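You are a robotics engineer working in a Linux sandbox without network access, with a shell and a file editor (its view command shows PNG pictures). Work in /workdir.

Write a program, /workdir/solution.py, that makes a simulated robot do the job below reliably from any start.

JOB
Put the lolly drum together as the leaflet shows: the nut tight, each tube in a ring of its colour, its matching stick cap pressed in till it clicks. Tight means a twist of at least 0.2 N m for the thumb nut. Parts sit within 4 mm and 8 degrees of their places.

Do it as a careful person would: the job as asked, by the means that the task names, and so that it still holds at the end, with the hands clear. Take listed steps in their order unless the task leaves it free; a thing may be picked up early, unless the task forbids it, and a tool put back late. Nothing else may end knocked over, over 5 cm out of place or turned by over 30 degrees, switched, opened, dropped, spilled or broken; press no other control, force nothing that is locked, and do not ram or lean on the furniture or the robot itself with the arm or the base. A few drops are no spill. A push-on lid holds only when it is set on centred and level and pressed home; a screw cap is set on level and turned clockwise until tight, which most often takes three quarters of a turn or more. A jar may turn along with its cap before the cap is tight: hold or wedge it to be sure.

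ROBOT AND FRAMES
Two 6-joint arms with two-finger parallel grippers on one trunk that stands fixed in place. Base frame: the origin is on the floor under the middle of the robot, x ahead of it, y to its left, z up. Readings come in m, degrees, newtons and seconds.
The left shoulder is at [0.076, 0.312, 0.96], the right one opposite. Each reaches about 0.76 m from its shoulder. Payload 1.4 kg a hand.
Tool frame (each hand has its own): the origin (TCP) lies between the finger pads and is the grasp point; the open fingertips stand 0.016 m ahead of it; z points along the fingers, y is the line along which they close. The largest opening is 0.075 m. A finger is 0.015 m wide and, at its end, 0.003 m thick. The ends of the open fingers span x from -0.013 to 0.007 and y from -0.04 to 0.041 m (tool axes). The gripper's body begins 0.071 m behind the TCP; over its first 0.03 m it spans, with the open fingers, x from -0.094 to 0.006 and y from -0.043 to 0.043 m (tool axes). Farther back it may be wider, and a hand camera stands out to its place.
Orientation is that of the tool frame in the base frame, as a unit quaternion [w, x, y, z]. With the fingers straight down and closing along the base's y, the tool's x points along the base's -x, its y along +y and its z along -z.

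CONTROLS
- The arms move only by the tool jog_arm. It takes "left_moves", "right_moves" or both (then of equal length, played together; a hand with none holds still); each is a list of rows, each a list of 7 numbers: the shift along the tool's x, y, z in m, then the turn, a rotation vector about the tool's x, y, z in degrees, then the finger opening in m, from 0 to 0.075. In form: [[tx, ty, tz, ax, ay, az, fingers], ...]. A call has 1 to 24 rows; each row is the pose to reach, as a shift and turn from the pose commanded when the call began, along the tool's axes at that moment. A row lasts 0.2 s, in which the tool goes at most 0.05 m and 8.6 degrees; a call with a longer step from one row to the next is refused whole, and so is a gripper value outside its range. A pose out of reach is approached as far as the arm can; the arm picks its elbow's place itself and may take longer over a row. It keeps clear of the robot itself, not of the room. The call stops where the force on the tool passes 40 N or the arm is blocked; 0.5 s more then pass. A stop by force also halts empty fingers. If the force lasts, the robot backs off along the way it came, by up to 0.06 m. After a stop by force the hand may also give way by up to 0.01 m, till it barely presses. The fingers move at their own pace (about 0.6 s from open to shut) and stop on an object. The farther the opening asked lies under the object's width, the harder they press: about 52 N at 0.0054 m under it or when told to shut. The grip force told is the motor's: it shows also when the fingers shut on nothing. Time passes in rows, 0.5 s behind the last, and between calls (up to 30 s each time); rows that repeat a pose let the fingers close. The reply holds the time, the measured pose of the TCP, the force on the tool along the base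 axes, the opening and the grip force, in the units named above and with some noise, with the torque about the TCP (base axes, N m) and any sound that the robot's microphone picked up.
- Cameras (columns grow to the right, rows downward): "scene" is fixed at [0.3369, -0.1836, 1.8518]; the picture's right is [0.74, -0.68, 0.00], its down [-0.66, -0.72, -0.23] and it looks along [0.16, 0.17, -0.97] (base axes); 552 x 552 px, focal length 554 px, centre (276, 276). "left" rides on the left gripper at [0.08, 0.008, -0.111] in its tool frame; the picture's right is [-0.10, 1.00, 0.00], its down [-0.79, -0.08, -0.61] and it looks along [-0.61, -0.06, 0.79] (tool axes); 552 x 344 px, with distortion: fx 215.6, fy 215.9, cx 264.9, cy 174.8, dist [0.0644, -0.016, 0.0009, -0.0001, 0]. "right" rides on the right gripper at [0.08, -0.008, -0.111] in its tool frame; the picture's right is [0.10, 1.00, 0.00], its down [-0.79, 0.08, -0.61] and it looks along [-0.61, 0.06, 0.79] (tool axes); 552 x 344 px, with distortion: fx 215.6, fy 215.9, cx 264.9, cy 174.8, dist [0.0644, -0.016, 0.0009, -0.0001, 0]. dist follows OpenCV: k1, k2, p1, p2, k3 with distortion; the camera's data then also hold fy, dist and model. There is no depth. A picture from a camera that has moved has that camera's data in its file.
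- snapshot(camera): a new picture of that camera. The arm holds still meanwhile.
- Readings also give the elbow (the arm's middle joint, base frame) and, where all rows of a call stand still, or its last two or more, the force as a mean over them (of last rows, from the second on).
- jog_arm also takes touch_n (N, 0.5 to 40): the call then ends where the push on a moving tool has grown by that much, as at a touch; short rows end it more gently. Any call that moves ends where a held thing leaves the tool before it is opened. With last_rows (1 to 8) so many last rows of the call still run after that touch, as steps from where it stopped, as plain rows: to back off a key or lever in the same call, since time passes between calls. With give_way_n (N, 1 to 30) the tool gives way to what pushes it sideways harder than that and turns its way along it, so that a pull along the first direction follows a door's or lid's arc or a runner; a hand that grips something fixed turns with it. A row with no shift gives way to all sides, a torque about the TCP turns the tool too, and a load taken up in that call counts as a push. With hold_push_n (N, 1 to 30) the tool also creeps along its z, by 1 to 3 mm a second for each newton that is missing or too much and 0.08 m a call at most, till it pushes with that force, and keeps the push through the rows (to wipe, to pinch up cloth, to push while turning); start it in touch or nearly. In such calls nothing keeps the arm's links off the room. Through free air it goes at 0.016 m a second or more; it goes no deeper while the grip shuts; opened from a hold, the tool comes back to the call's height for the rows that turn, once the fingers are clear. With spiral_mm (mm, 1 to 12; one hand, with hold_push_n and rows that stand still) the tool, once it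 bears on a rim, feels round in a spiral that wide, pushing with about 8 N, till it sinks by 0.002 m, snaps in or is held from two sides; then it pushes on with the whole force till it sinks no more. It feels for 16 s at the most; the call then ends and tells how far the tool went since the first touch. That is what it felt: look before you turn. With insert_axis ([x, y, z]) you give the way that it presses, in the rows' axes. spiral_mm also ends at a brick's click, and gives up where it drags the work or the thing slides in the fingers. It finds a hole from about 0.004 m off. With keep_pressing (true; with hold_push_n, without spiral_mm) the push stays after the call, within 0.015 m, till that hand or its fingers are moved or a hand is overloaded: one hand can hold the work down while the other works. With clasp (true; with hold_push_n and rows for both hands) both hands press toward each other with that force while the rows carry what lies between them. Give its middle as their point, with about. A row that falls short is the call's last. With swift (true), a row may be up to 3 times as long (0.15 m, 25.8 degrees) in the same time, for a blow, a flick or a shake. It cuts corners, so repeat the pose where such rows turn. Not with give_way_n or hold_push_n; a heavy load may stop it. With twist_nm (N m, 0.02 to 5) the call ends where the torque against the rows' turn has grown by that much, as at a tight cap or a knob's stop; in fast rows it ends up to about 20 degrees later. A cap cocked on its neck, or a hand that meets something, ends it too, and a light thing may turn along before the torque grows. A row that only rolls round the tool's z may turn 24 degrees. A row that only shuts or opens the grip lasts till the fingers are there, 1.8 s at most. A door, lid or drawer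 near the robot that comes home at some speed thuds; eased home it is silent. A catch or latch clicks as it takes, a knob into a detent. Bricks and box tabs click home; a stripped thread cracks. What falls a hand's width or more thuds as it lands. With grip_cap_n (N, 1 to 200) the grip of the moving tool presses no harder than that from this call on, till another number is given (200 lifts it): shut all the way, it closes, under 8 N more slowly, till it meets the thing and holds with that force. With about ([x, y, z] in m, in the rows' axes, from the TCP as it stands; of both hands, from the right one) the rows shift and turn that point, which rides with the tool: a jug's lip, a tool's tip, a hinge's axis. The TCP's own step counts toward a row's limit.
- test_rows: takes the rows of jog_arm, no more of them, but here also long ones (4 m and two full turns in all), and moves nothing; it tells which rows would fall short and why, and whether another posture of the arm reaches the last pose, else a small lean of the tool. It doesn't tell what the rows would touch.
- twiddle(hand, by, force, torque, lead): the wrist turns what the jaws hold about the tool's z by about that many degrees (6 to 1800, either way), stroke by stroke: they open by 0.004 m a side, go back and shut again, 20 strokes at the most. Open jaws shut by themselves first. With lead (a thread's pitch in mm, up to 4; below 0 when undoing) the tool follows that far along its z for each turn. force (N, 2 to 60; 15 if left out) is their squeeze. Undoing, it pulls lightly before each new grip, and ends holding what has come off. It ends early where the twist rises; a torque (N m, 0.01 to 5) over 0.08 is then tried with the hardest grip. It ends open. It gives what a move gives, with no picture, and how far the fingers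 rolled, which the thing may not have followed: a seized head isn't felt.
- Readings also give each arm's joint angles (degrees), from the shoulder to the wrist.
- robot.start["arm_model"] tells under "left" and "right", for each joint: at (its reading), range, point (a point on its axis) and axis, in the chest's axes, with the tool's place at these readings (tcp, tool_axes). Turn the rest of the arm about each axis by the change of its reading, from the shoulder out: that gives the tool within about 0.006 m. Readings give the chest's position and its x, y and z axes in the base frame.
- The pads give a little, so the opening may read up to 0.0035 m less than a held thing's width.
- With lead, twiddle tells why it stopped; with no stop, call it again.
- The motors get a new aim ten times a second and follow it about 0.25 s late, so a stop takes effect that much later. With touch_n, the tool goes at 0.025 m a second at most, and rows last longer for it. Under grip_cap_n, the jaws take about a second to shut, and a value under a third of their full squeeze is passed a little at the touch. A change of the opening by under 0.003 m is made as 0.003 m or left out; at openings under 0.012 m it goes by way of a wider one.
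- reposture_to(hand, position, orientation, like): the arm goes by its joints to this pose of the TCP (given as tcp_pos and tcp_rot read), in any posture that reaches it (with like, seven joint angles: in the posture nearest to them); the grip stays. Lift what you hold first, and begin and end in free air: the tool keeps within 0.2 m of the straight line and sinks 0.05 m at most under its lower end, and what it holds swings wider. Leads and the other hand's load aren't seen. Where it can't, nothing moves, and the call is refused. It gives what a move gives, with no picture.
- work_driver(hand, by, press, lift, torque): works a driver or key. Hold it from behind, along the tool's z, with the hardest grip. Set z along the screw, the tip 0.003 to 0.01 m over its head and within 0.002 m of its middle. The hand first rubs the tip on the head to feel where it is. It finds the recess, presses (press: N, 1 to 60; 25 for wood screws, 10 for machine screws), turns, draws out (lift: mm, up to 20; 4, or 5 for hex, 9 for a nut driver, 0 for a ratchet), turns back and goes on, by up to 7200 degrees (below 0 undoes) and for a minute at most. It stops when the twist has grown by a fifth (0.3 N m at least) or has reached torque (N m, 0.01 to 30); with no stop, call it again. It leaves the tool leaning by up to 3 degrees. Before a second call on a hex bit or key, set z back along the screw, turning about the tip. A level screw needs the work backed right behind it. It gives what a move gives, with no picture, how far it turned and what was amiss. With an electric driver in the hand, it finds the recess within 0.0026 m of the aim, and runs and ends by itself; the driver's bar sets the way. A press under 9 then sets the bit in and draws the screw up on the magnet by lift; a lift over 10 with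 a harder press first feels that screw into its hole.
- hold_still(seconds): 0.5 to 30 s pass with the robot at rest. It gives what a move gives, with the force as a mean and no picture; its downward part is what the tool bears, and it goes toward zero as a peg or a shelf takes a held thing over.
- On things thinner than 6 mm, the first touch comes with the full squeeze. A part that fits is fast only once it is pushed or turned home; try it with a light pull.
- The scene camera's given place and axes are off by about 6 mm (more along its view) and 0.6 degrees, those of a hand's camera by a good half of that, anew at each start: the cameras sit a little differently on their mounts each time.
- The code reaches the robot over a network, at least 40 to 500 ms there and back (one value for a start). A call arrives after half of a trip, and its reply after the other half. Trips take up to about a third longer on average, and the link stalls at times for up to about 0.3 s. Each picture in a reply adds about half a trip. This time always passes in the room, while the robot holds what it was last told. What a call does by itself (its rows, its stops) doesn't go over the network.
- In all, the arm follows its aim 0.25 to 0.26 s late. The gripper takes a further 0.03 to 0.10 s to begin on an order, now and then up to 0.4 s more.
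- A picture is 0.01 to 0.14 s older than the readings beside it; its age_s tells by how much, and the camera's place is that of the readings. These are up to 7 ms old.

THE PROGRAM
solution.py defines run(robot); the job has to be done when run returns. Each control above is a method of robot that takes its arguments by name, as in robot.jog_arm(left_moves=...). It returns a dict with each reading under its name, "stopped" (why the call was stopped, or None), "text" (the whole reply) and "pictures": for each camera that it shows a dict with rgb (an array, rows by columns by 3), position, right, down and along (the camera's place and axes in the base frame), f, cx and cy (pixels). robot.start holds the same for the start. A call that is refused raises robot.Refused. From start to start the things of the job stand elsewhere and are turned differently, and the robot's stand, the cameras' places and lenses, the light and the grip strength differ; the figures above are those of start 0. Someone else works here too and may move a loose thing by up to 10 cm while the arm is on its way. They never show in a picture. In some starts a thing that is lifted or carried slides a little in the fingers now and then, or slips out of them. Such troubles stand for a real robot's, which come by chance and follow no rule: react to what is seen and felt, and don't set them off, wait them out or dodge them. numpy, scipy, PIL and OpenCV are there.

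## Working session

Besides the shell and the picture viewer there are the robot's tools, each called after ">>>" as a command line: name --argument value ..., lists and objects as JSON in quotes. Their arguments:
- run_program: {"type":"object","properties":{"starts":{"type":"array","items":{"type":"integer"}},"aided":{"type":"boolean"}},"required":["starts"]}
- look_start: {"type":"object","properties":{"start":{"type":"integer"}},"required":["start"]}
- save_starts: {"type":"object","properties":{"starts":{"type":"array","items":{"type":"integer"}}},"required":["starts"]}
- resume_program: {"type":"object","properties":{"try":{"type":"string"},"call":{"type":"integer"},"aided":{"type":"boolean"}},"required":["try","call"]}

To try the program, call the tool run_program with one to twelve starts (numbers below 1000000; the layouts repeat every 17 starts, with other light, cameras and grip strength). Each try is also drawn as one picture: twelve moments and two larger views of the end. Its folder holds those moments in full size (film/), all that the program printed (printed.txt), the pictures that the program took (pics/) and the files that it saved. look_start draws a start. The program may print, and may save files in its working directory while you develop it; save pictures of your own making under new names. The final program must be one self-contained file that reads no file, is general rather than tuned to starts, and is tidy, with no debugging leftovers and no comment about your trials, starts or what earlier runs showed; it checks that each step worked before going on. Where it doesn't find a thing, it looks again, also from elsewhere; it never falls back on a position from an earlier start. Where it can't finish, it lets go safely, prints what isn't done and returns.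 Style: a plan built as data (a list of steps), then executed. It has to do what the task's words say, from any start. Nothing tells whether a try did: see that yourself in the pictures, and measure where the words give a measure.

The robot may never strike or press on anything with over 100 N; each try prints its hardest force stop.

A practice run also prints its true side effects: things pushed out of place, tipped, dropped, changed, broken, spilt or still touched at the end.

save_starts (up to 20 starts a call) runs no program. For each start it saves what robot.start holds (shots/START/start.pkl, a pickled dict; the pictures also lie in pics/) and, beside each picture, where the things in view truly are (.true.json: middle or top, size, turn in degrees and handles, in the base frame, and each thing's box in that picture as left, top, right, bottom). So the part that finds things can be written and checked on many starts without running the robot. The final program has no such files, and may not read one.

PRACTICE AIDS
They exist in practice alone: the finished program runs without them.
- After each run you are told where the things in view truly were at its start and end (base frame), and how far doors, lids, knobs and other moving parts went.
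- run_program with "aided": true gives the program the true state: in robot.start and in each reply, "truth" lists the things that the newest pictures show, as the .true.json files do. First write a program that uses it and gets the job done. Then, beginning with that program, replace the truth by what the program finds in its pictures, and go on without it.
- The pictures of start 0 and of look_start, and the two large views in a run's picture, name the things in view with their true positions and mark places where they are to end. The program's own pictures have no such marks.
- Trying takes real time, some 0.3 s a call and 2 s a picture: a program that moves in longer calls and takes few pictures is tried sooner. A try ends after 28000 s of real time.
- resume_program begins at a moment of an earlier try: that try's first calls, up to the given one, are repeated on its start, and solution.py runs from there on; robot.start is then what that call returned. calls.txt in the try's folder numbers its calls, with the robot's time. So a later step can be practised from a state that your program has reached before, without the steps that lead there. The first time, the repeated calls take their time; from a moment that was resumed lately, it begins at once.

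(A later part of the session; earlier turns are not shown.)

>>> run_program --starts '[0,1,2,3,4,5]' --aided true

```text
start 0: the program ran to its end; ended at 120 s after 74 calls; force stops 0; side effects: none; picture: runs/023_start0/film.png
truly, at the start (base frame, m): lolly drum middle [0.617, 0.057, 0.787], turned -85.0 degrees; drum plate middle [0.658, 0.321, 0.734], turned -99.0 degrees; red lolly tube middle [0.501, -0.102, 0.774], turned -83.0 degrees; green lolly tube middle [0.438, -0.11, 0.774], turned -83.0 degrees; orange lolly tube middle [0.509, -0.166, 0.774], turned -83.0 degrees; red lolly tube middle [0.452, -0.237, 0.774], turned -83.0 degrees; green lolly tube middle [0.516, -0.23, 0.774], turned -83.0 degrees; orange lolly tube middle [0.445, -0.173, 0.774], turned -83.0 degrees; thumb nut middle [0.446, 0.043, 0.728], turned -113.0 degrees; red stick cap middle [0.449, 0.217, 0.771], turned -84.0 degrees; green stick cap middle [0.505, 0.223, 0.771], turned -84.0 degrees; orange stick cap middle [0.438, 0.324, 0.771], turned -84.0 degrees; red stick cap middle [0.499, 0.277, 0.771], turned -84.0 degrees; green stick cap middle [0.443, 0.271, 0.771], turned -84.0 degrees; orange stick cap middle [0.493, 0.33, 0.771], turned -84.0 degrees; stick holder middle [0.471, 0.274, 0.747], turned -84.0 degrees
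truly, at the end (base frame, m): lolly drum middle [0.617, 0.057, 0.787], turned -85.0 degrees; drum plate middle [0.658, 0.321, 0.734], turned -99.0 degrees; red lolly tube middle [0.503, -0.102, 0.775], turned -84.0 degrees; green lolly tube middle [0.456, -0.109, 0.794], turned -84.0 degrees; orange lolly tube middle [0.509, -0.166, 0.774], turned -83.0 degrees; red lolly tube middle [0.471, -0.235, 0.794], turned -84.0 degrees; green lolly tube middle [0.518, -0.229, 0.775], turned -83.0 degrees; orange lolly tube middle [0.445, -0.174, 0.774], turned -79.0 degrees; thumb nut middle [0.446, 0.043, 0.728], turned -113.0 degrees; red stick cap middle [0.449, 0.216, 0.771], turned -77.0 degrees; green stick cap middle [0.505, 0.223, 0.771], turned -84.0 degrees; orange stick cap middle [0.437, 0.325, 0.771], turned -83.0 degrees; red stick cap middle [0.499, 0.277, 0.771], turned -84.0 degrees; green stick cap middle [0.444, 0.27, 0.771], turned -117.0 degrees; orange stick cap middle [0.493, 0.33, 0.771], turned -84.0 degrees; stick holder middle [0.471, 0.274, 0.747], turned -84.0 degrees
caps red extra 0.02 [([0.449, 0.216, 0.771], 0), ([0.499, 0.277, 0.771], 0)]
caps green extra 0.07 [([0.505, 0.223, 0.771], 0), ([0.444, 0.27, 0.771], 0)]
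caps orange extra 0.0 [([0.437, 0.325, 0.771], 0), ([0.493, 0.33, 0.771], 0)]
tubes red extra 0.02 [([0.501, -0.102, 0.774], 0), ([0.471, -0.235, 0.794], 30)]
tubes green extra 0.07 [([0.456, -0.109, 0.794], 30), ([0.518, -0.229, 0.775], 4)]
tubes orange extra 0.0 [([0.509, -0.166, 0.774], 0), ([0.445, -0.174, 0.774], 0)]

start 1: the program ran to its end; ended at 126 s after 73 calls; force stops 0; side effects: none; picture: runs/023_start1/film.png
truly, at the start (base frame, m): lolly drum middle [0.618, 0.05, 0.787], turned -102.0 degrees; drum plate middle [0.675, 0.307, 0.734], turned -85.0 degrees; red lolly tube middle [0.542, -0.152, 0.774], turned -110.0 degrees; green lolly tube middle [0.482, -0.13, 0.774], turned -110.0 degrees; orange lolly tube middle [0.52, -0.212, 0.774], turned -110.0 degrees; red lolly tube middle [0.438, -0.25, 0.774], turned -110.0 degrees; green lolly tube middle [0.498, -0.272, 0.774], turned -110.0 degrees; orange lolly tube middle [0.46, -0.19, 0.774], turned -110.0 degrees; thumb nut middle [0.465, -0.016, 0.728], turned -66.0 degrees; red stick cap middle [0.458, 0.214, 0.771], turned -76.0 degrees; green stick cap middle [0.513, 0.227, 0.771], turned -76.0 degrees; orange stick cap middle [0.432, 0.319, 0.771], turned -76.0 degrees; red stick cap middle [0.499, 0.28, 0.771], turned -76.0 degrees; green stick cap middle [0.445, 0.266, 0.771], turned -76.0 degrees; orange stick cap middle [0.486, 0.332, 0.771], turned -76.0 degrees; stick holder middle [0.472, 0.273, 0.747], turned -76.0 degrees
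truly, at the end (base frame, m): lolly drum middle [0.618, 0.05, 0.787], turned -102.0 degrees; drum plate middle [0.675, 0.307, 0.734], turned -85.0 degrees; red lolly tube middle [0.542, -0.152, 0.774], turned -110.0 degrees; green lolly tube middle [0.482, -0.13, 0.774], turned -110.0 degrees; orange lolly tube middle [0.52, -0.212, 0.774], turned -110.0 degrees; red lolly tube middle [0.438, -0.251, 0.774], turned -104.0 degrees; green lolly tube middle [0.664, -0.27, 0.735], turned -63.0 degrees; orange lolly tube middle [0.459, -0.2, 0.796], turned -110.0 degrees; thumb nut middle [0.465, -0.016, 0.728], turned -66.0 degrees; red stick cap middle [0.458, 0.213, 0.771], turned -79.0 degrees; green stick cap middle [0.512, 0.227, 0.771], turned -76.0 degrees; orange stick cap middle [0.432, 0.318, 0.771], turned -97.0 degrees; red stick cap middle [0.5, 0.279, 0.771], turned -76.0 degrees; green stick cap middle [0.473, 0.259, 0.788], turned 4.0 degrees; orange stick cap middle [0.486, 0.332, 0.771], turned -76.0 degrees; stick holder middle [0.472, 0.273, 0.747], turned -76.0 degrees
caps red extra 0.02 [([0.457, 0.214, 0.771], 0), ([0.499, 0.28, 0.771], 0)]
caps green extra 0.07 [([0.512, 0.227, 0.771], 0), ([0.444, 0.287, 0.788], 76)]
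caps orange extra 0.0 [([0.432, 0.318, 0.771], 0), ([0.486, 0.332, 0.771], 0)]
tubes red extra 0.02 [([0.542, -0.152, 0.774], 0), ([0.438, -0.251, 0.774], 0)]
tubes green extra 0.07 [([0.482, -0.13, 0.774], 0), ([0.664, -0.27, 0.735], 87)]
tubes orange extra 0.0 [([0.52, -0.212, 0.774], 0), ([0.459, -0.2, 0.796], 15)]

start 2: the program ran to its end; ended at 116 s after 73 calls; force stops 0; side effects: none; picture: runs/023_start2/film.png
truly, at the start (base frame, m): lolly drum middle [0.606, 0.043, 0.787], turned -99.0 degrees; drum plate middle [0.661, 0.316, 0.734], turned -81.0 degrees; red lolly tube middle [0.548, -0.146, 0.774], turned -108.0 degrees; green lolly tube middle [0.487, -0.126, 0.774], turned -108.0 degrees; orange lolly tube middle [0.529, -0.207, 0.774], turned -108.0 degrees; red lolly tube middle [0.448, -0.248, 0.774], turned -108.0 degrees; green lolly tube middle [0.509, -0.268, 0.774], turned -108.0 degrees; orange lolly tube middle [0.468, -0.187, 0.774], turned -108.0 degrees; thumb nut middle [0.416, 0.021, 0.728], turned -84.0 degrees; red stick cap middle [0.437, 0.245, 0.771], turned -92.0 degrees; green stick cap middle [0.493, 0.242, 0.771], turned -92.0 degrees; orange stick cap middle [0.442, 0.353, 0.771], turned -92.0 degrees; red stick cap middle [0.495, 0.296, 0.771], turned -92.0 degrees; green stick cap middle [0.439, 0.299, 0.771], turned -92.0 degrees; orange stick cap middle [0.498, 0.35, 0.771], turned -92.0 degrees; stick holder middle [0.467, 0.298, 0.747], turned -92.0 degrees
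truly, at the end (base frame, m): lolly drum middle [0.606, 0.043, 0.787], turned -99.0 degrees; drum plate middle [0.661, 0.316, 0.734], turned -81.0 degrees; red lolly tube middle [0.548, -0.146, 0.774], turned -108.0 degrees; green lolly tube middle [0.487, -0.126, 0.774], turned -108.0 degrees; orange lolly tube middle [0.529, -0.207, 0.774], turned -108.0 degrees; red lolly tube middle [0.449, -0.249, 0.774], turned -107.0 degrees; green lolly tube middle [0.509, -0.268, 0.774], turned -107.0 degrees; orange lolly tube middle [0.468, -0.188, 0.774], turned -148.0 degrees; thumb nut middle [0.416, 0.021, 0.728], turned -84.0 degrees; red stick cap middle [0.474, 0.005, 0.739], turned 5.0 degrees; green stick cap middle [0.492, 0.242, 0.771], turned -93.0 degrees; orange stick cap middle [0.441, 0.352, 0.771], turned -84.0 degrees; red stick cap middle [0.495, 0.296, 0.771], turned -92.0 degrees; green stick cap middle [0.44, 0.298, 0.771], turned -67.0 degrees; orange stick cap middle [0.498, 0.35, 0.771], turned -92.0 degrees; stick holder middle [0.467, 0.298, 0.747], turned -92.0 degrees
caps red extra 0.07 [([0.474, 0.005, 0.739], 110), ([0.495, 0.296, 0.771], 0)]
caps green extra 0.0 [([0.492, 0.242, 0.771], 0), ([0.44, 0.298, 0.771], 0)]
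caps orange extra 0.02 [([0.441, 0.352, 0.771], 0), ([0.498, 0.35, 0.771], 0)]
tubes red extra 0.07 [([0.548, -0.146, 0.774], 0), ([0.449, -0.249, 0.774], 0)]
tubes green extra 0.0 [([0.487, -0.126, 0.774], 0), ([0.509, -0.268, 0.774], 0)]
tubes orange extra 0.02 [([0.529, -0.207, 0.774], 0), ([0.468, -0.188, 0.774], 0)]

start 3: the program ran to its end; ended at 129 s after 77 calls; force stops 0; side effects: none; picture: runs/023_start3/film.png
truly, at the start (base frame, m): lolly drum middle [0.6, 0.047, 0.787], turned -79.0 degrees; drum plate middle [0.654, 0.309, 0.734], turned -96.0 degrees; red lolly tube middle [0.623, -0.158, 0.774], turned -122.0 degrees; green lolly tube middle [0.569, -0.124, 0.774], turned -122.0 degrees; orange lolly tube middle [0.589, -0.212, 0.774], turned -122.0 degrees; red lolly tube middle [0.501, -0.233, 0.774], turned -122.0 degrees; green lolly tube middle [0.556, -0.266, 0.774], turned -122.0 degrees; orange lolly tube middle [0.535, -0.178, 0.774], turned -122.0 degrees; thumb nut middle [0.418, -0.076, 0.728], turned -104.0 degrees; red stick cap middle [0.433, 0.232, 0.771], turned -93.0 degrees; green stick cap middle [0.489, 0.229, 0.771], turned -93.0 degrees; orange stick cap middle [0.44, 0.34, 0.771], turned -93.0 degrees; red stick cap middle [0.492, 0.283, 0.771], turned -93.0 degrees; green stick cap middle [0.436, 0.286, 0.771], turned -93.0 degrees; orange stick cap middle [0.496, 0.336, 0.771], turned -93.0 degrees; stick holder middle [0.464, 0.284, 0.747], turned -93.0 degrees
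truly, at the end (base frame, m): lolly drum middle [0.6, 0.047, 0.787], turned -79.0 degrees; drum plate middle [0.654, 0.309, 0.734], turned -96.0 degrees; red lolly tube middle [0.623, -0.158, 0.774], turned -122.0 degrees; green lolly tube middle [0.569, -0.124, 0.774], turned -122.0 degrees; orange lolly tube middle [0.589, -0.212, 0.774], turned -122.0 degrees; red lolly tube middle [0.501, -0.233, 0.774], turned -145.0 degrees; green lolly tube middle [0.547, -0.279, 0.794], turned -142.0 degrees; orange lolly tube middle [0.535, -0.178, 0.774], turned -96.0 degrees; thumb nut middle [0.418, -0.076, 0.728], turned -104.0 degrees; red stick cap middle [0.433, 0.233, 0.771], turned -81.0 degrees; green stick cap middle [0.489, 0.229, 0.771], turned -94.0 degrees; orange stick cap middle [0.44, 0.34, 0.771], turned -112.0 degrees; red stick cap middle [0.492, 0.283, 0.771], turned -94.0 degrees; green stick cap middle [0.435, 0.287, 0.771], turned -88.0 degrees; orange stick cap middle [0.495, 0.336, 0.771], turned -94.0 degrees; stick holder middle [0.464, 0.284, 0.747], turned -94.0 degrees
caps red extra 0.07 [([0.433, 0.232, 0.771], 0), ([0.492, 0.283, 0.771], 0)]
caps green extra 0.0 [([0.489, 0.229, 0.771], 0), ([0.435, 0.287, 0.771], 0)]
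caps orange extra 0.02 [([0.44, 0.34, 0.771], 0), ([0.495, 0.336, 0.771], 0)]
tubes red extra 0.07 [([0.623, -0.158, 0.774], 0), ([0.501, -0.233, 0.774], 0)]
tubes green extra 0.0 [([0.569, -0.124, 0.774], 0), ([0.547, -0.279, 0.794], 24)]
tubes orange extra 0.02 [([0.589, -0.212, 0.774], 0), ([0.535, -0.178, 0.774], 0)]

start 4: the program ran to its end; ended at 121 s after 73 calls; force stops 0; side effects: none; picture: runs/023_start4/film.png
truly, at the start (base frame, m): lolly drum middle [0.596, 0.031, 0.787], turned -92.0 degrees; drum plate middle [0.666, 0.283, 0.734], turned -92.0 degrees; red lolly tube middle [0.522, -0.158, 0.774], turned -96.0 degrees; green lolly tube middle [0.458, -0.151, 0.774], turned -96.0 degrees; orange lolly tube middle [0.515, -0.221, 0.774], turned -96.0 degrees; red lolly tube middle [0.444, -0.278, 0.774], turned -96.0 degrees; green lolly tube middle [0.508, -0.285, 0.774], turned -96.0 degrees; orange lolly tube middle [0.451, -0.215, 0.774], turned -96.0 degrees; thumb nut middle [0.425, 0.033, 0.728], turned -69.0 degrees; red stick cap middle [0.451, 0.213, 0.771], turned -88.0 degrees; green stick cap middle [0.507, 0.215, 0.771], turned -88.0 degrees; orange stick cap middle [0.448, 0.321, 0.771], turned -88.0 degrees; red stick cap middle [0.506, 0.269, 0.771], turned -88.0 degrees; green stick cap middle [0.45, 0.267, 0.771], turned -88.0 degrees; orange stick cap middle [0.504, 0.323, 0.771], turned -88.0 degrees; tube holder middle [0.483, -0.218, 0.74], turned -96.0 degrees
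truly, at the end (base frame, m): lolly drum middle [0.596, 0.031, 0.787], turned -92.0 degrees; drum plate middle [0.666, 0.283, 0.734], turned -92.0 degrees; red lolly tube middle [0.522, -0.158, 0.774], turned -96.0 degrees; green lolly tube middle [0.458, -0.151, 0.774], turned -102.0 degrees; orange lolly tube middle [0.515, -0.221, 0.774], turned -96.0 degrees; red lolly tube middle [0.444, -0.278, 0.774], turned -96.0 degrees; green lolly tube middle [0.508, -0.285, 0.774], turned -96.0 degrees; orange lolly tube middle [0.451, -0.214, 0.774], turned -140.0 degrees; thumb nut middle [0.425, 0.033, 0.728], turned -69.0 degrees; red stick cap middle [0.451, 0.213, 0.771], turned -73.0 degrees; green stick cap middle [0.507, 0.215, 0.771], turned -88.0 degrees; orange stick cap middle [0.448, 0.321, 0.771], turned -88.0 degrees; red stick cap middle [0.505, 0.269, 0.771], turned -88.0 degrees; green stick cap middle [0.45, 0.267, 0.771], turned -64.0 degrees; orange stick cap middle [0.504, 0.323, 0.771], turned -88.0 degrees; stick holder middle [0.477, 0.268, 0.747], turned -88.0 degrees
caps red extra 0.0 [([0.451, 0.213, 0.771], 0), ([0.506, 0.269, 0.771], 0)]
caps green extra 0.02 [([0.507, 0.215, 0.771], 0), ([0.45, 0.267, 0.771], 0)]
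caps orange extra 0.07 [([0.448, 0.321, 0.771], 0), ([0.504, 0.323, 0.771], 0)]
tubes red extra 0.0 [([0.522, -0.158, 0.774], 0), ([0.444, -0.278, 0.774], 0)]
tubes green extra 0.02 [([0.458, -0.151, 0.774], 0), ([0.508, -0.285, 0.774], 0)]
tubes orange extra 0.07 [([0.515, -0.221, 0.774], 0), ([0.451, -0.214, 0.774], 0)]

start 5: the program ran to its end; ended at 149 s after 74 calls; force stops 0; side effects: none; picture: runs/023_start5/film.png
truly, at the start (base frame, m): lolly drum middle [0.568, 0.042, 0.787], turned -89.0 degrees; drum plate middle [0.658, 0.266, 0.734], turned -88.0 degrees; red lolly tube middle [0.512, -0.151, 0.774], turned -73.0 degrees; green lolly tube middle [0.451, -0.17, 0.774], turned -73.0 degrees; orange lolly tube middle [0.531, -0.213, 0.774], turned -73.0 degrees; red lolly tube middle [0.489, -0.293, 0.774], turned -73.0 degrees; green lolly tube middle [0.55, -0.274, 0.774], turned -73.0 degrees; orange lolly tube middle [0.47, -0.231, 0.774], turned -73.0 degrees; thumb nut middle [0.432, 0.05, 0.728], turned -114.0 degrees; red stick cap middle [0.433, 0.2, 0.771], turned -103.0 degrees; green stick cap middle [0.488, 0.187, 0.771], turned -103.0 degrees; orange stick cap middle [0.458, 0.305, 0.771], turned -103.0 degrees; red stick cap middle [0.5, 0.24, 0.771], turned -103.0 degrees; green stick cap middle [0.446, 0.253, 0.771], turned -103.0 degrees; orange stick cap middle [0.513, 0.292, 0.771], turned -103.0 degrees; stick holder middle [0.473, 0.246, 0.747], turned -103.0 degrees
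truly, at the end (base frame, m): lolly drum middle [0.568, 0.042, 0.787], turned -89.0 degrees; drum plate middle [0.658, 0.266, 0.734], turned -88.0 degrees; red lolly tube middle [0.512, -0.151, 0.774], turned -73.0 degrees; green lolly tube middle [0.451, -0.17, 0.774], turned -73.0 degrees; orange lolly tube middle [0.531, -0.213, 0.774], turned -73.0 degrees; red lolly tube middle [0.489, -0.292, 0.774], turned -53.0 degrees; green lolly tube middle [0.55, -0.274, 0.774], turned -73.0 degrees; orange lolly tube middle [0.471, -0.231, 0.774], turned -68.0 degrees; thumb nut middle [0.432, 0.05, 0.728], turned -114.0 degrees; red stick cap middle [0.434, 0.2, 0.771], turned -103.0 degrees; green stick cap middle [0.488, 0.187, 0.771], turned -103.0 degrees; orange stick cap middle [0.458, 0.306, 0.771], turned -95.0 degrees; red stick cap middle [0.5, 0.24, 0.771], turned -103.0 degrees; green stick cap middle [0.445, 0.253, 0.771], turned -103.0 degrees; orange stick cap middle [0.513, 0.292, 0.771], turned -103.0 degrees; stick holder middle [0.473, 0.246, 0.747], turned -103.0 degrees
caps red extra 0.0 [([0.434, 0.2, 0.771], 0), ([0.5, 0.24, 0.771], 0)]
caps green extra 0.02 [([0.488, 0.187, 0.771], 0), ([0.445, 0.253, 0.771], 0)]
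caps orange extra 0.07 [([0.458, 0.306, 0.771], 0), ([0.513, 0.292, 0.771], 0)]
tubes red extra 0.0 [([0.512, -0.151, 0.774], 0), ([0.489, -0.292, 0.774], 0)]
tubes green extra 0.02 [([0.451, -0.17, 0.774], 0), ([0.55, -0.274, 0.774], 0)]
tubes orange extra 0.07 [([0.531, -0.213, 0.774], 0), ([0.471, -0.231, 0.774], 0)]
```

```bash
cd /workdir && cat build.sh && ls dev tmp old runs | head -150 && wc -l dev/*.py
```

```text
#!/bin/bash
# usage: build.sh [experiment file]   (dev build)
cd /workdir; cat dev/a_geo.py dev/b_vis.py <(echo;echo) dev/b_fit.py <(echo;echo) dev/b_parts.py <(echo;echo) dev/c_arm.py dev/z_dev.py ${1:-dev/x_exp.py} dev/d_job.py > solution.py; python3 -c "import ast;ast.parse(open('/workdir/solution.py').read())"; python3 tmp/lint.py
dev:
a_geo.py
b_fit.py
b_parts.py
b_vis.py
base0.py
c_arm.py
d_job.py
dbg.py
e1.py
e10.py
e11.py
e12.py
e13.py
e14.py
e2.py
e3.py
e4.py
e5.py
e6.py
e7.py
e8.py
e9.py
old_job.py
vis.py
x_exp.py
z_dev.py

old:
b_fit_019.py
b_vis_019.py
d_job_019.py
d_job_020.py
dev_016
dev_019
solution_020.py

runs:
002_start1
003_start0
004_start0
005_start0
005_start10
005_start5
006_start6
007_start7
008_start7
011_start7
012_start7
013_start7
014_start7
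015_start1
015_start2
015_start3
016_start1
016_start4
016_start8
016_start9
017_start9
018_start11
018_start12
018_start13
018_start14
018_start15
018_start16
018_start17
018_start18
019_start11
019_start12
019_start13
019_start14
019_start16
019_start19
019_start20
019_start21
019_start22
019_start23
020_start16
020_start21
020_start22
020_start24
020_start25
020_start26
020_start27
020_start28
020_start29
020_start30
020_start31
020_start32
021_start25
022_start25
022_start31
022_start33
022_start34
022_start35
022_start36
022_start37
022_start38
022_start39
022_start40
022_start41
022_start42
023_start0
023_start1
023_start2
023_start3
023_start4
023_start5

tmp:
a.png
b.png
bench.py
bench_base.pkl
bench_gain.pkl
bench_t1.pkl
c.png
c1.py
c2.py
c3.py
c4.py
c5.py
c6.py
c7.py
crop.py
d.png
drumitems.pkl
ed.py
expo.py
f1.py
f2.py
f3.py
g1.py
g2.py
g3.py
g4.py
g5.py
g6.py
g7.py
g8.py
k1.py
kin.py
lg.sh
lib.py
lint.py
lows.py
mont.py
r1.py
r2.py
s1.py
    63 dev/a_geo.py
   187 dev/b_fit.py
   100 dev/b_parts.py
    71 dev/b_vis.py
    32 dev/base0.py
   311 dev/c_arm.py
   706 dev/d_job.py
    50 dev/dbg.py
    21 dev/e1.py
    61 dev/e10.py
    15 dev/e11.py
     5 dev/e12.py
    13 dev/e13.py
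    20 dev/e14.py
    22 dev/e2.py
    25 dev/e3.py
    33 dev/e4.py
    25 dev/e5.py
    20 dev/e6.py
    66 dev/e7.py
    46 dev/e8.py
    36 dev/e9.py
   224 dev/old_job.py
   240 dev/vis.py
     3 dev/x_exp.py
    70 dev/z_dev.py
  2465 total
```

```bash
cd /workdir && cat dev/d_job.py | sed -n 1,380p
```

```text
# ---------------------------------------------------------------- the job

CLEAR = 0.96
HALF_TURN = np.arange(-180, 0, 3.0)
WIDE = dict(slide=60, reaches=(10, 8, 6, 4, 2.5, 2))
UPRIGHT = (0.3, 0.3, 0.01)
TUBE_SEAT = PLATE_TOP - COLLAR
MOUTH = TUBE_SEAT + TUBE_LENGTH
CAP_SEAT = MOUTH - 0.0515
STUD_TIP = (STUD_TOP - RIM) * UP
TIGHT = 0.42

# On its way down the plate meets the stud's tip, then the mouth of its own bore meets it, then the key.
# For each: the plate's height over its seat there, the height to aim for past it, and how well it has to be centred.
STAGES = ((0.0417, 0.031, 0.0015), (0.0257, 0.015, 0.0007), (0.012, -0.01, 0.004))

# Where a part is set down anew after it has caught, in units of the step.
DITHER = [np.zeros(3), np.zeros(3)] + [level(135 * k) * (1 + k // 4 * 0.6) for k in range(16)]

# The two kinds of part that stand in racks.
KINDS = {
    'tubes': dict(make=tube, slots=TUBE_SLOTS, sunk=0.034, length=TUBE_LENGTH, seat=TUBE_SEAT,
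                  tips=(0.004, 0, COLLAR + 0.0025), width=0.032, opening=0.052,
                  mark=TUBE_MARK, mark_height=0.1, half=(0.0975, 0.065), block=0.0423, hole=0.0137),
    'caps': dict(make=cap, slots=CAP_SLOTS, sunk=0.045, length=CAP_LENGTH, seat=CAP_SEAT,
                 tips=(0, 0, FLANGE + 0.003), width=0.011, opening=0.036,
                 mark=CAP_MARK, mark_height=0.067, half=(0.08, 0.052), block=0.056, hole=0.0036)}


class Job:
    """What is known of the things on the table, and the steps of the work."""

    def __init__(self, robot):
        self.robot = robot
        self.left, self.right = Arm(robot, 'left'), Arm(robot, 'right')
        self.things = {}
        self.stock = {}
        self.filled = {'tubes': [], 'caps': []}
        self.taken = None
        self.clicked = 0
        self.done = set()
        self.aside = 0.0

    # What stands where.

    def rack(self, name, but=None):
        """The parts that stand in a rack and its empty holes, as one body."""
        kind, rack, pieces = KINDS[name], self.things[name], []
        for k, slot in enumerate(kind['slots']):
            if k not in self.stock[name]:
                pieces.append((*slot[:2], kind['hole'], kind['block'] - SKIN, kind['block'], 'bore'))
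            elif k != but:
                pieces += kind['make'](self.stock[name][k], slot, kind['sunk'])
        return Body(pieces, rack.p, rack.R)

    def seated(self, name, ring):
        """A tube or cap as it sits in its ring."""
        (spot, colour), kind = RINGS[ring], KINDS[name]
        return Body(kind['make'](colour, sunk=COLLAR - SKIN), self.things['plate'].at(spot + kind['seat'] * UP))

    def assembly(self, but=None):
        """The plate with all that is mounted on it, as one body."""
        pieces = PLATE + [(0, 0, 0.015, HUB_TOP, HUB_TOP + NUT_HEIGHT + 0.005, 'blind')] * ('nut' in self.done)
        for name, kind in KINDS.items():
            for ring in self.filled[name]:
                if (name, ring) != but:
                    pieces = pieces + kind['make'](RINGS[ring][1], RINGS[ring][0] + kind['seat'] * UP, COLLAR - SKIN)
        return Body(pieces, self.things['plate'].p, self.things['plate'].R)

    def posts(self):
        """Upright cylinders (x, y, radius, top) round the things on the table."""
        drum = self.things['plate' if 'plate' in self.done else 'drum'].p
        found = [(*drum[:2], DRUM_RADIUS, TABLE + RIM + PLATE_TOP), (*drum[:2], 0.019, TABLE + 0.137)]
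        for name, kind in KINDS.items():
            for k, slot in enumerate(kind['slots']):
                spot = self.things[name].at(slot)
                found.append((*spot[:2], 0.04, TABLE + kind['block']))
                if k in self.stock[name]:
                    found.append((*spot[:2], 0.017, TABLE + slot[2] + kind['length']))
            for ring in self.filled[name]:
                spot = self.things['plate'].at(RINGS[ring][0])
                found.append((*spot[:2], 0.017, TABLE + RIM + kind['seat'] + kind['length']))
        return np.array(found)

    def choose(self, arm, spot, opening, tilts, also=lambda heading, tilt: True):
        """The heading and tilt with which a hand best works at a spot: steep, roomy and within reach."""
        ahead, posts, options = bearing(spot - arm.base), self.posts(), []
        posts = posts[np.hypot(*(posts[:, :2] - spot[:2]).T) > 0.01]
        for tilt in tilts:
            for turn in np.arange(-90, 91, 7.5):
                R = attitude(ahead + turn, tilt)
                if arm.reaches(spot, R, stretch=0.5):
                    strained = not (arm.reaches(spot + 0.04 * UP, R) and also(ahead + turn, tilt))
                    lack = max(0.015 - clearance(spot, R, opening, posts), 0.0)
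                    options.append((tilt + 0.1 * abs(turn - self.aside) + 1500 * lack + 60 * strained, ahead + turn, tilt, lack))
        if not options:
            raise Trouble(f'the {arm.side} arm cannot reach')
        note('choose', arm.side, mm(spot), np.round(min(options)[:3]), 'lack', mm(min(options)[3]), 'ahead', round(ahead))  #DEV
        return min(options)[1:3]

    # Looking.

    def other(self, arm):
        return self.left if arm is self.right else self.right

    @staticmethod
    def park(arm):
        """Take a hand out of the way; one that holds a part stays over the table."""
        spot = np.array([0.24, 0.52 * arm.sign, 0.99] if arm.load is None else [0.45, 0.44 * arm.sign, 0.99])
        if flat(arm.p - spot) > 0.03:
            arm.travel(spot, attitude(30 * arm.sign, 0 if arm.load is None else arm.slant()), 0.99)

    def outlooks(self):
        """Pictures of the whole table: from the scene camera, then from the free hands."""
        self.park(self.left)
        self.park(self.right)
        for _ in range(2):
            if not NOSCENE:  #DEV
                yield View(self.robot.snapshot(camera='scene')['pictures']['scene'])
        for arm in (self.left, self.right):
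            if arm.load is None:
                arm.grip = WIDEST
                arm.travel(np.array([0.4, 0.14 * arm.sign, 1.03]), attitude(0, 8), 1.03)
                view = arm.view()
                self.park(arm)
                yield view

    def survey(self):
        """Find all things on the table, looking again and from elsewhere for those that do not show."""
        outlooks, views, taken = self.outlooks(), [], []

        def pictures():
            yield from views
            for view in outlooks:
                views.append(view)
                yield view

        def find(name, pieces, pattern, height, least, radius, yaws=(0.0,), zone=WHOLE_TABLE, plausible=lambda view, body: True):
            for view in pictures():
                p, yaw, score = search(view, pattern, height, [(spot, r + radius) for spot, r in taken], yaws, zone)
                note('survey', name, mm(p), round(yaw), round(score, 2))  #DEV
                if score > least and plausible(view, Body(pieces, p, rot_z(yaw))):
                    taken.append((p, radius))
                    self.things[name] = Body(pieces, p, rot_z(yaw))
                    return view
            raise Trouble(f'the {name} cannot be found')

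        if 'plate' in self.done:
            find('plate', PLATE, marks(RINGS, RING_MARK), RIM + PLATE_TOP, 0.25, 0.09, self.things['plate'].yaw + 90 + HALF_TURN)
            self.things['plate'].p += RIM * UP
        else:
            find('drum', DRUM, DRUM_MARKS, RIM, 0.6, 0.09)
            if self.left.load is None:
                find('plate', PLATE, marks(RINGS, RING_MARK), PLATE_TOP, 0.4, 0.09, HALF_TURN)
        for name, kind in KINDS.items():
            slots, mark, height = kind['slots'], kind['mark'], kind['mark_height']

            def colours(view, rack):
                return [colour_at(view, rack.at((*slot[:2], height)), mark[0][0]) for slot in slots]

            if name not in self.stock:
                view = find(name, [], marks([(slot, 'painted') for slot in slots], mark), height, 0.2, 0.055, HALF_TURN,
                            plausible=lambda view, rack: sorted(colours(view, rack)) == sorted(2 * COLOURS))
                self.stock[name] = dict(enumerate(colours(view, self.things[name])))
            elif len(self.stock[name]) > (0 if abs(self.aside) > 30 else 2):
                # One or two parts are easily mistaken from afar, and do not show how their rack is turned.
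                rack, spots = self.things[name], [(slots[k], colour) for k, colour in self.stock[name].items()]
                with suppress(Trouble):
                    find(name, [], marks(spots, mark), height, 0.2, 0.055, rack.yaw + np.arange(-45, 46, 3.0) * (len(spots) > 2),
                         rack.p[:2, None] + (-0.13, 0.13))
        if 'nut' not in self.done and self.left.load is None:
            find('nut', NUT, NUT_MARKS, NUT_HEIGHT, 0.6, 0.012)

    def watch(self, arm, spot):
        """Set a free hand's camera where it sees a spot from its own side of the table."""
        heading = bearing(spot - arm.base) - arm.sign * (30 + self.aside / 2)
        poses = [(np.array([*(spot - back * level(heading))[:2], TABLE + 0.225]), attitude(heading, tilt))
                 for tilt in (35, 27, 19) for back in (0.15, 0.18, 0.21)]
        p, R = next((pose for pose in poses if arm.reaches(*pose)), poses[0])
        arm.grip = WIDEST
        if flat(arm.p - p) > 0.03:
            arm.travel(p, R, CLEAR)
        return arm.view()

    def plate_in(self, view, slide, others=()):
        """The plate on the drum, as a picture shows it."""
        guesses = [self.assembly().turned(rot_z(turn)) for turn in (0, -16, 16, -32, -48, -64)]
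        plate = locate(view, guesses, others, 0.55, slide=slide, reaches=(8, 6, 4, 2.5, 2))
        return Body(PLATE, plate.p, plate.R)

    def sight_plate(self, arm, slide=20):
        """Find the plate on the drum; gives the picture."""
        view = arm.view()
        self.things['plate'] = self.plate_in(view, slide, [] if arm.load is None else [arm.placed(arm.load)])
        arm.level_by(view, self.things['plate'])
        return view

    def overlook(self, arm, ring):
        """Bring a free hand over a ring and find the plate; gives the picture."""
        self.park(self.other(arm))
        spot = self.things['plate'].at(RINGS[ring][0] + 0.095 * UP)
        heading, tilt = self.choose(arm, spot, WIDEST, range(20, 56, 4))
        arm.travel(spot - 0.01 * level(heading), attitude(heading, tilt), CLEAR)
        return self.sight_plate(arm, 60)

    def sight_seated(self, view, name, ring, least=0.4):
        """Find a tube or cap in its ring."""
        return locate(view, [self.seated(name, ring)], [self.assembly((name, ring))], least, 8, shift=(0.001, 0.002, 0.005), turn=UPRIGHT)

    def sight_both(self, arm, slide=12):
        """Find the plate and the held part in one picture; gives the picture and the part."""
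        view = self.sight_plate(arm, slide)
        held = arm.placed(arm.load)
        options = dict(slide=10, shift=(0.0004, 0.002, 0.006), turn=(1.5, 1.5, 0.01), pivot=(arm.p - held.p) @ held.R[:, 2])
        try:
            found = locate(view, [held], [self.assembly()], 0.35, **options)
        except Trouble:
            if held.pieces is not NUT:
                raise
            # Gripped at a slant, the nut hides between the fingers; it is then taken to sit as it was gripped.
            return view, held
        note('in hand', mm(arm.local(found.p) - arm.load.p), round(found.tilt, 1))  #DEV
        return view, found

    def sight_from_side(self, arm, held):
        """Have the other hand see how a part lies that has slid: its lean toward its own hand's camera hardly shows there."""
        mine, view = self.things['plate'], self.watch(self.other(arm), held.p)
        theirs = self.plate_in(view, 60, [held])
        view.p, view.R = mine.at((view.p - theirs.p) @ theirs.R), mine.R @ theirs.R.T @ view.R
        pivot = (arm.p - held.p) @ held.R[:, 2]
        found = [fit(view, held.turned(rot(np.radians(turn) * arm.R[:, 1]), pivot), [self.assembly()], slide=16,
                     shift=(0.001, 0.008, 0.005), turn=(8, 0.5, 0.01), pivot=pivot) for turn in (0, -8, 8, -16, 16)]
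        best = max(found, key=lambda body: body.support)
        note('from side', mm(best.p - held.p), round(best.tilt, 1), round(best.support, 2), self.robot.near(best))  #DEV
        self.park(self.other(arm))
        return best if best.support > 0.4 else held

    # Handling.

    @staticmethod
    def grasp(arm, body, grip, R, width, others=(), **options):
        """From just above a thing, come down on it by sight and shut the fingers with the TCP at grip."""
        arm.move(body.p + grip + 0.022 * UP, R, pace=0.02)
        view = arm.view()
        body = locate(view, [body], others, 0.45, slide=12, **options)
        if 'turn' not in options:
            arm.level_by(view, body)
        arm.reach(body.p + grip, R, pace=0.008, across=0.0015, height=0.0015)
        arm.fingers(0.0)
        note('shut', mm(arm.p - body.p - grip), arm.opening, arm.force)  #DEV
        if abs(arm.opening - width) > 0.004:
            raise Trouble('the fingers did not close on the part')
        arm.hold(body.moved(-arm.R[:, 1] * arm.local(body.p + grip)[1]))
        arm.source = arm.p.copy(), arm.R

    @staticmethod
    def lift(arm, height):
        if not arm.move(arm.p + height * UP, pace=0.012):
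            raise Trouble('the part does not come up')

    @staticmethod
    def let_go(arm, opening, rise=0.05):
        arm.load = None
        arm.carry(0.0)
        arm.relax()
        arm.fingers(opening)
        arm.move(arm.p + rise * UP, pace=0.02)

    def hover(self, arm, held, spot, lead, across, via=()):
        """Take the held part upright to where its axis, at the height of lead, will sink onto a spot of the plate."""
        point, goal = arm.local(held.at(lead * UP)), self.things['plate'].at(spot)
        R = between(held.R[:, 2], UP) @ arm.R
        arm.reach(goal - 0.005 * arm.sinking(point), R, point, [(goal + rise * UP - R @ point, R) for rise in via],
                  0.02 if via else 0.01, across=across, height=0.002)

    def approach(self, arm, spot, opening, height):
        """Bring the foot of the held part by sight to just over a spot of the plate; the hand is to end at a height over the plate."""
        self.park(self.other(arm))
        R = attitude(*self.choose(arm, self.things['plate'].at((*spot[:2], height)), opening, [arm.slant()]))
        arm.travel(self.things['plate'].at(spot + 0.04 * UP) + 0.035 * R[:, 0] * (1, 1, 0) - R @ arm.load.p, R, CLEAR)
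        held = self.sight_both(arm, 60)[1]
        if held.pieces is not NUT and (self.aside or np.linalg.norm(arm.local(held.p) - arm.load.p) > 0.005):
            held = self.sight_from_side(arm, held)
            arm.hold(held)
        self.hover(arm, held, spot, 0.0, 0.002, [0.035])

    def line_up(self, arm, spot, lead, leeway):
        """Look and correct till the held part hovers true; gives the picture and the part as last seen."""
        for nudges in range(5):
            view, held = self.sight_both(arm)
            point = arm.local(held.at(lead * UP))
            off = arm.at(point) - self.things['plate'].at(spot)
            note('off', mm(off), mm(off + off[2] * arm.sinking(point))[:2], self.robot.near(held))  #DEV
            if np.linalg.norm(arm.local(held.p) - arm.load.p) > 0.008:
                raise Trouble('the part has slid in the fingers')
            if nudges == 4 or flat(off + off[2] * arm.sinking(point)) < leeway and 0.001 < off[2] < 0.012:
                return view, held
            self.hover(arm, held, spot, lead, 0.7 * leeway)

    def insert(self, arm, spot, depth, leeway):
        """Lower the held part till its foot is by depth past a spot of the plate; gives the picture and the part as last seen."""
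        for shift in DITHER[:8]:
            _, held = self.line_up(arm, spot + (0.0004 + leeway) * shift, 0.0, leeway)
            arm.lower(held.p[2] - self.things['plate'].at(spot)[2] + depth + 0.004, arm.local(held.p))
            view, held = self.sight_both(arm)
            off, ray = held.p - self.things['plate'].at(spot), held.p - view.p
            note('landed', mm(off), self.robot.near(held))  #DEV
            if off[2] < -depth / 2 and flat(off) < 0.003 + 2 * leeway:
                return view, held
            # The part rests on a rim, so its height is known, and with that its distance from the camera.
            arm.load = arm.load.moved(np.clip(-off[2] / ray[2] * ray * (1, 1, 0), -0.001, 0.001) @ arm.R)
            arm.move(arm.p + (0.005 - off[2]) * UP, pace=0.005, free=False)
        raise Trouble('the part does not go in')

    # The plate.

    def watch_drum(self):
        """Find the drum and its yaw with the right camera, which then stays beside it."""
        view = self.watch(self.right, self.things['drum'].p)
        drum = locate(view, [self.things['drum']], least=0.35, turn=(5, 5, 0.01), **WIDE)
        drum = fit(view, drum, turn=(5, 5, 0.01))
        self.right.level_by(view, drum)
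        drum.R = rot_z(label_yaw(view, drum))
        self.things['drum'] = drum
        return drum

    def take_plate(self):
        arm, plate, drum = self.left, self.things['plate'], self.watch_drum()
        grip, turn = (HUB_TOP - 0.004) * UP, wrap(drum.yaw - plate.yaw, 180)
        heading, tilt = self.choose(arm, plate.p + grip, 0.06, range(24, 56, 2),
                                    also=lambda h, t: arm.reaches(drum.p + grip + (STUD_TOP + 0.02) * UP, attitude(h + turn, t)))
        R, arm.grip = attitude(heading, tilt), WIDEST
        arm.travel(plate.p + grip + 0.065 * UP - 0.02 * level(heading), R, CLEAR)
        view = arm.view()
        plate = locate(view, [plate.turned(rot_z(turn)) for turn in (0, -12, 12)], least=0.6, **WIDE)
        arm.level_by(view, plate)
        arm.grip = 0.06
        self.grasp(arm, plate, grip, R, 0.038)
        arm.carry(3.0)
        self.lift(arm, 0.03)

    def fit_plate(self):
        """Lower the plate over the stud and onto the key, led by the other hand's camera."""
        arm = self.left
        if 'plate' in self.done:
            return
        if arm.load is None:
            self.take_plate()
        drum, held = self.watch_drum(), arm.load
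        R = rot_z(wrap(drum.yaw - arm.placed(held).yaw, 180)) @ between(arm.placed(held).R[:, 2], UP) @ arm.R
        arm.travel(drum.at((0, 0, STUD_TOP + 0.025)) - R @ held.p, R, TABLE + STUD_TOP + 0.055)
        seen, slide, catches, nudges = arm.placed(held), 40, 0, 0
        for _ in range(40):
            view = self.right.view()
            seen = locate(view, [seen.turned(rot_z(turn)) for turn in (0, -10, 10, -20, 20)], least=0.5, slide=slide, reaches=(8, 6, 4, 2.5, 2))
            off = seen.p - drum.at((0, 0, RIM))
            if off[2] < 0.004 and flat(off) < 0.005:
                note('plate off', mm(off), 'seated')  #DEV
                break
            if off[2] > 0.04:
                locate(view, [drum], [seen], 0.3, shift=(0.001, 0.001, 0.001), turn=UPRIGHT)
            meets, below, leeway = next((stage for stage in STAGES if off[2] > stage[0] - 0.0035), STAGES[-1])
            keyed, sinking = below < 0, arm.sinking(held.p)
            miss = off - (0 if keyed else 0.001) * DITHER[catches] - meets * UP
            twist = rot_z(seen.yaw + wrap(drum.yaw - seen.yaw, 180) + 3 * keyed * DITHER[catches][0]) @ seen.R.T
            note('plate off', mm(off), mm(miss + miss[2] * sinking)[:2], np.degrees(rotvec(twist)), catches)  #DEV
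            before, slide = arm.placed(held), 12
            aligned = flat(miss + miss[2] * sinking) < leeway and np.linalg.norm(rotvec(twist)) < np.radians(2.5)
            if nudges < 3 and not (aligned and 0.0015 < miss[2] < 0.009):
                arm.reach(before.p - miss - 0.004 * sinking, twist @ arm.R, held.p, pace=0.01,
                          across=0.7 * leeway, height=0.002, tries=2 if keyed else 6)
                nudges += 1
            else:
                passed = off[2] - arm.lower(off[2] - below + 0.002, held.p) < meets - 0.0035 and not keyed
                catches, nudges = 0 if passed else min(catches + 1, len(DITHER) - 1), 0
            after = arm.placed(held)
            seen = Body(PLATE, seen.p + after.p - before.p, after.R @ before.R.T @ seen.R)
        else:
            raise Trouble('the plate does not go down over the post')
        self.things['plate'] = Body(PLATE, arm.placed(held).p, rot_z(seen.yaw))
```

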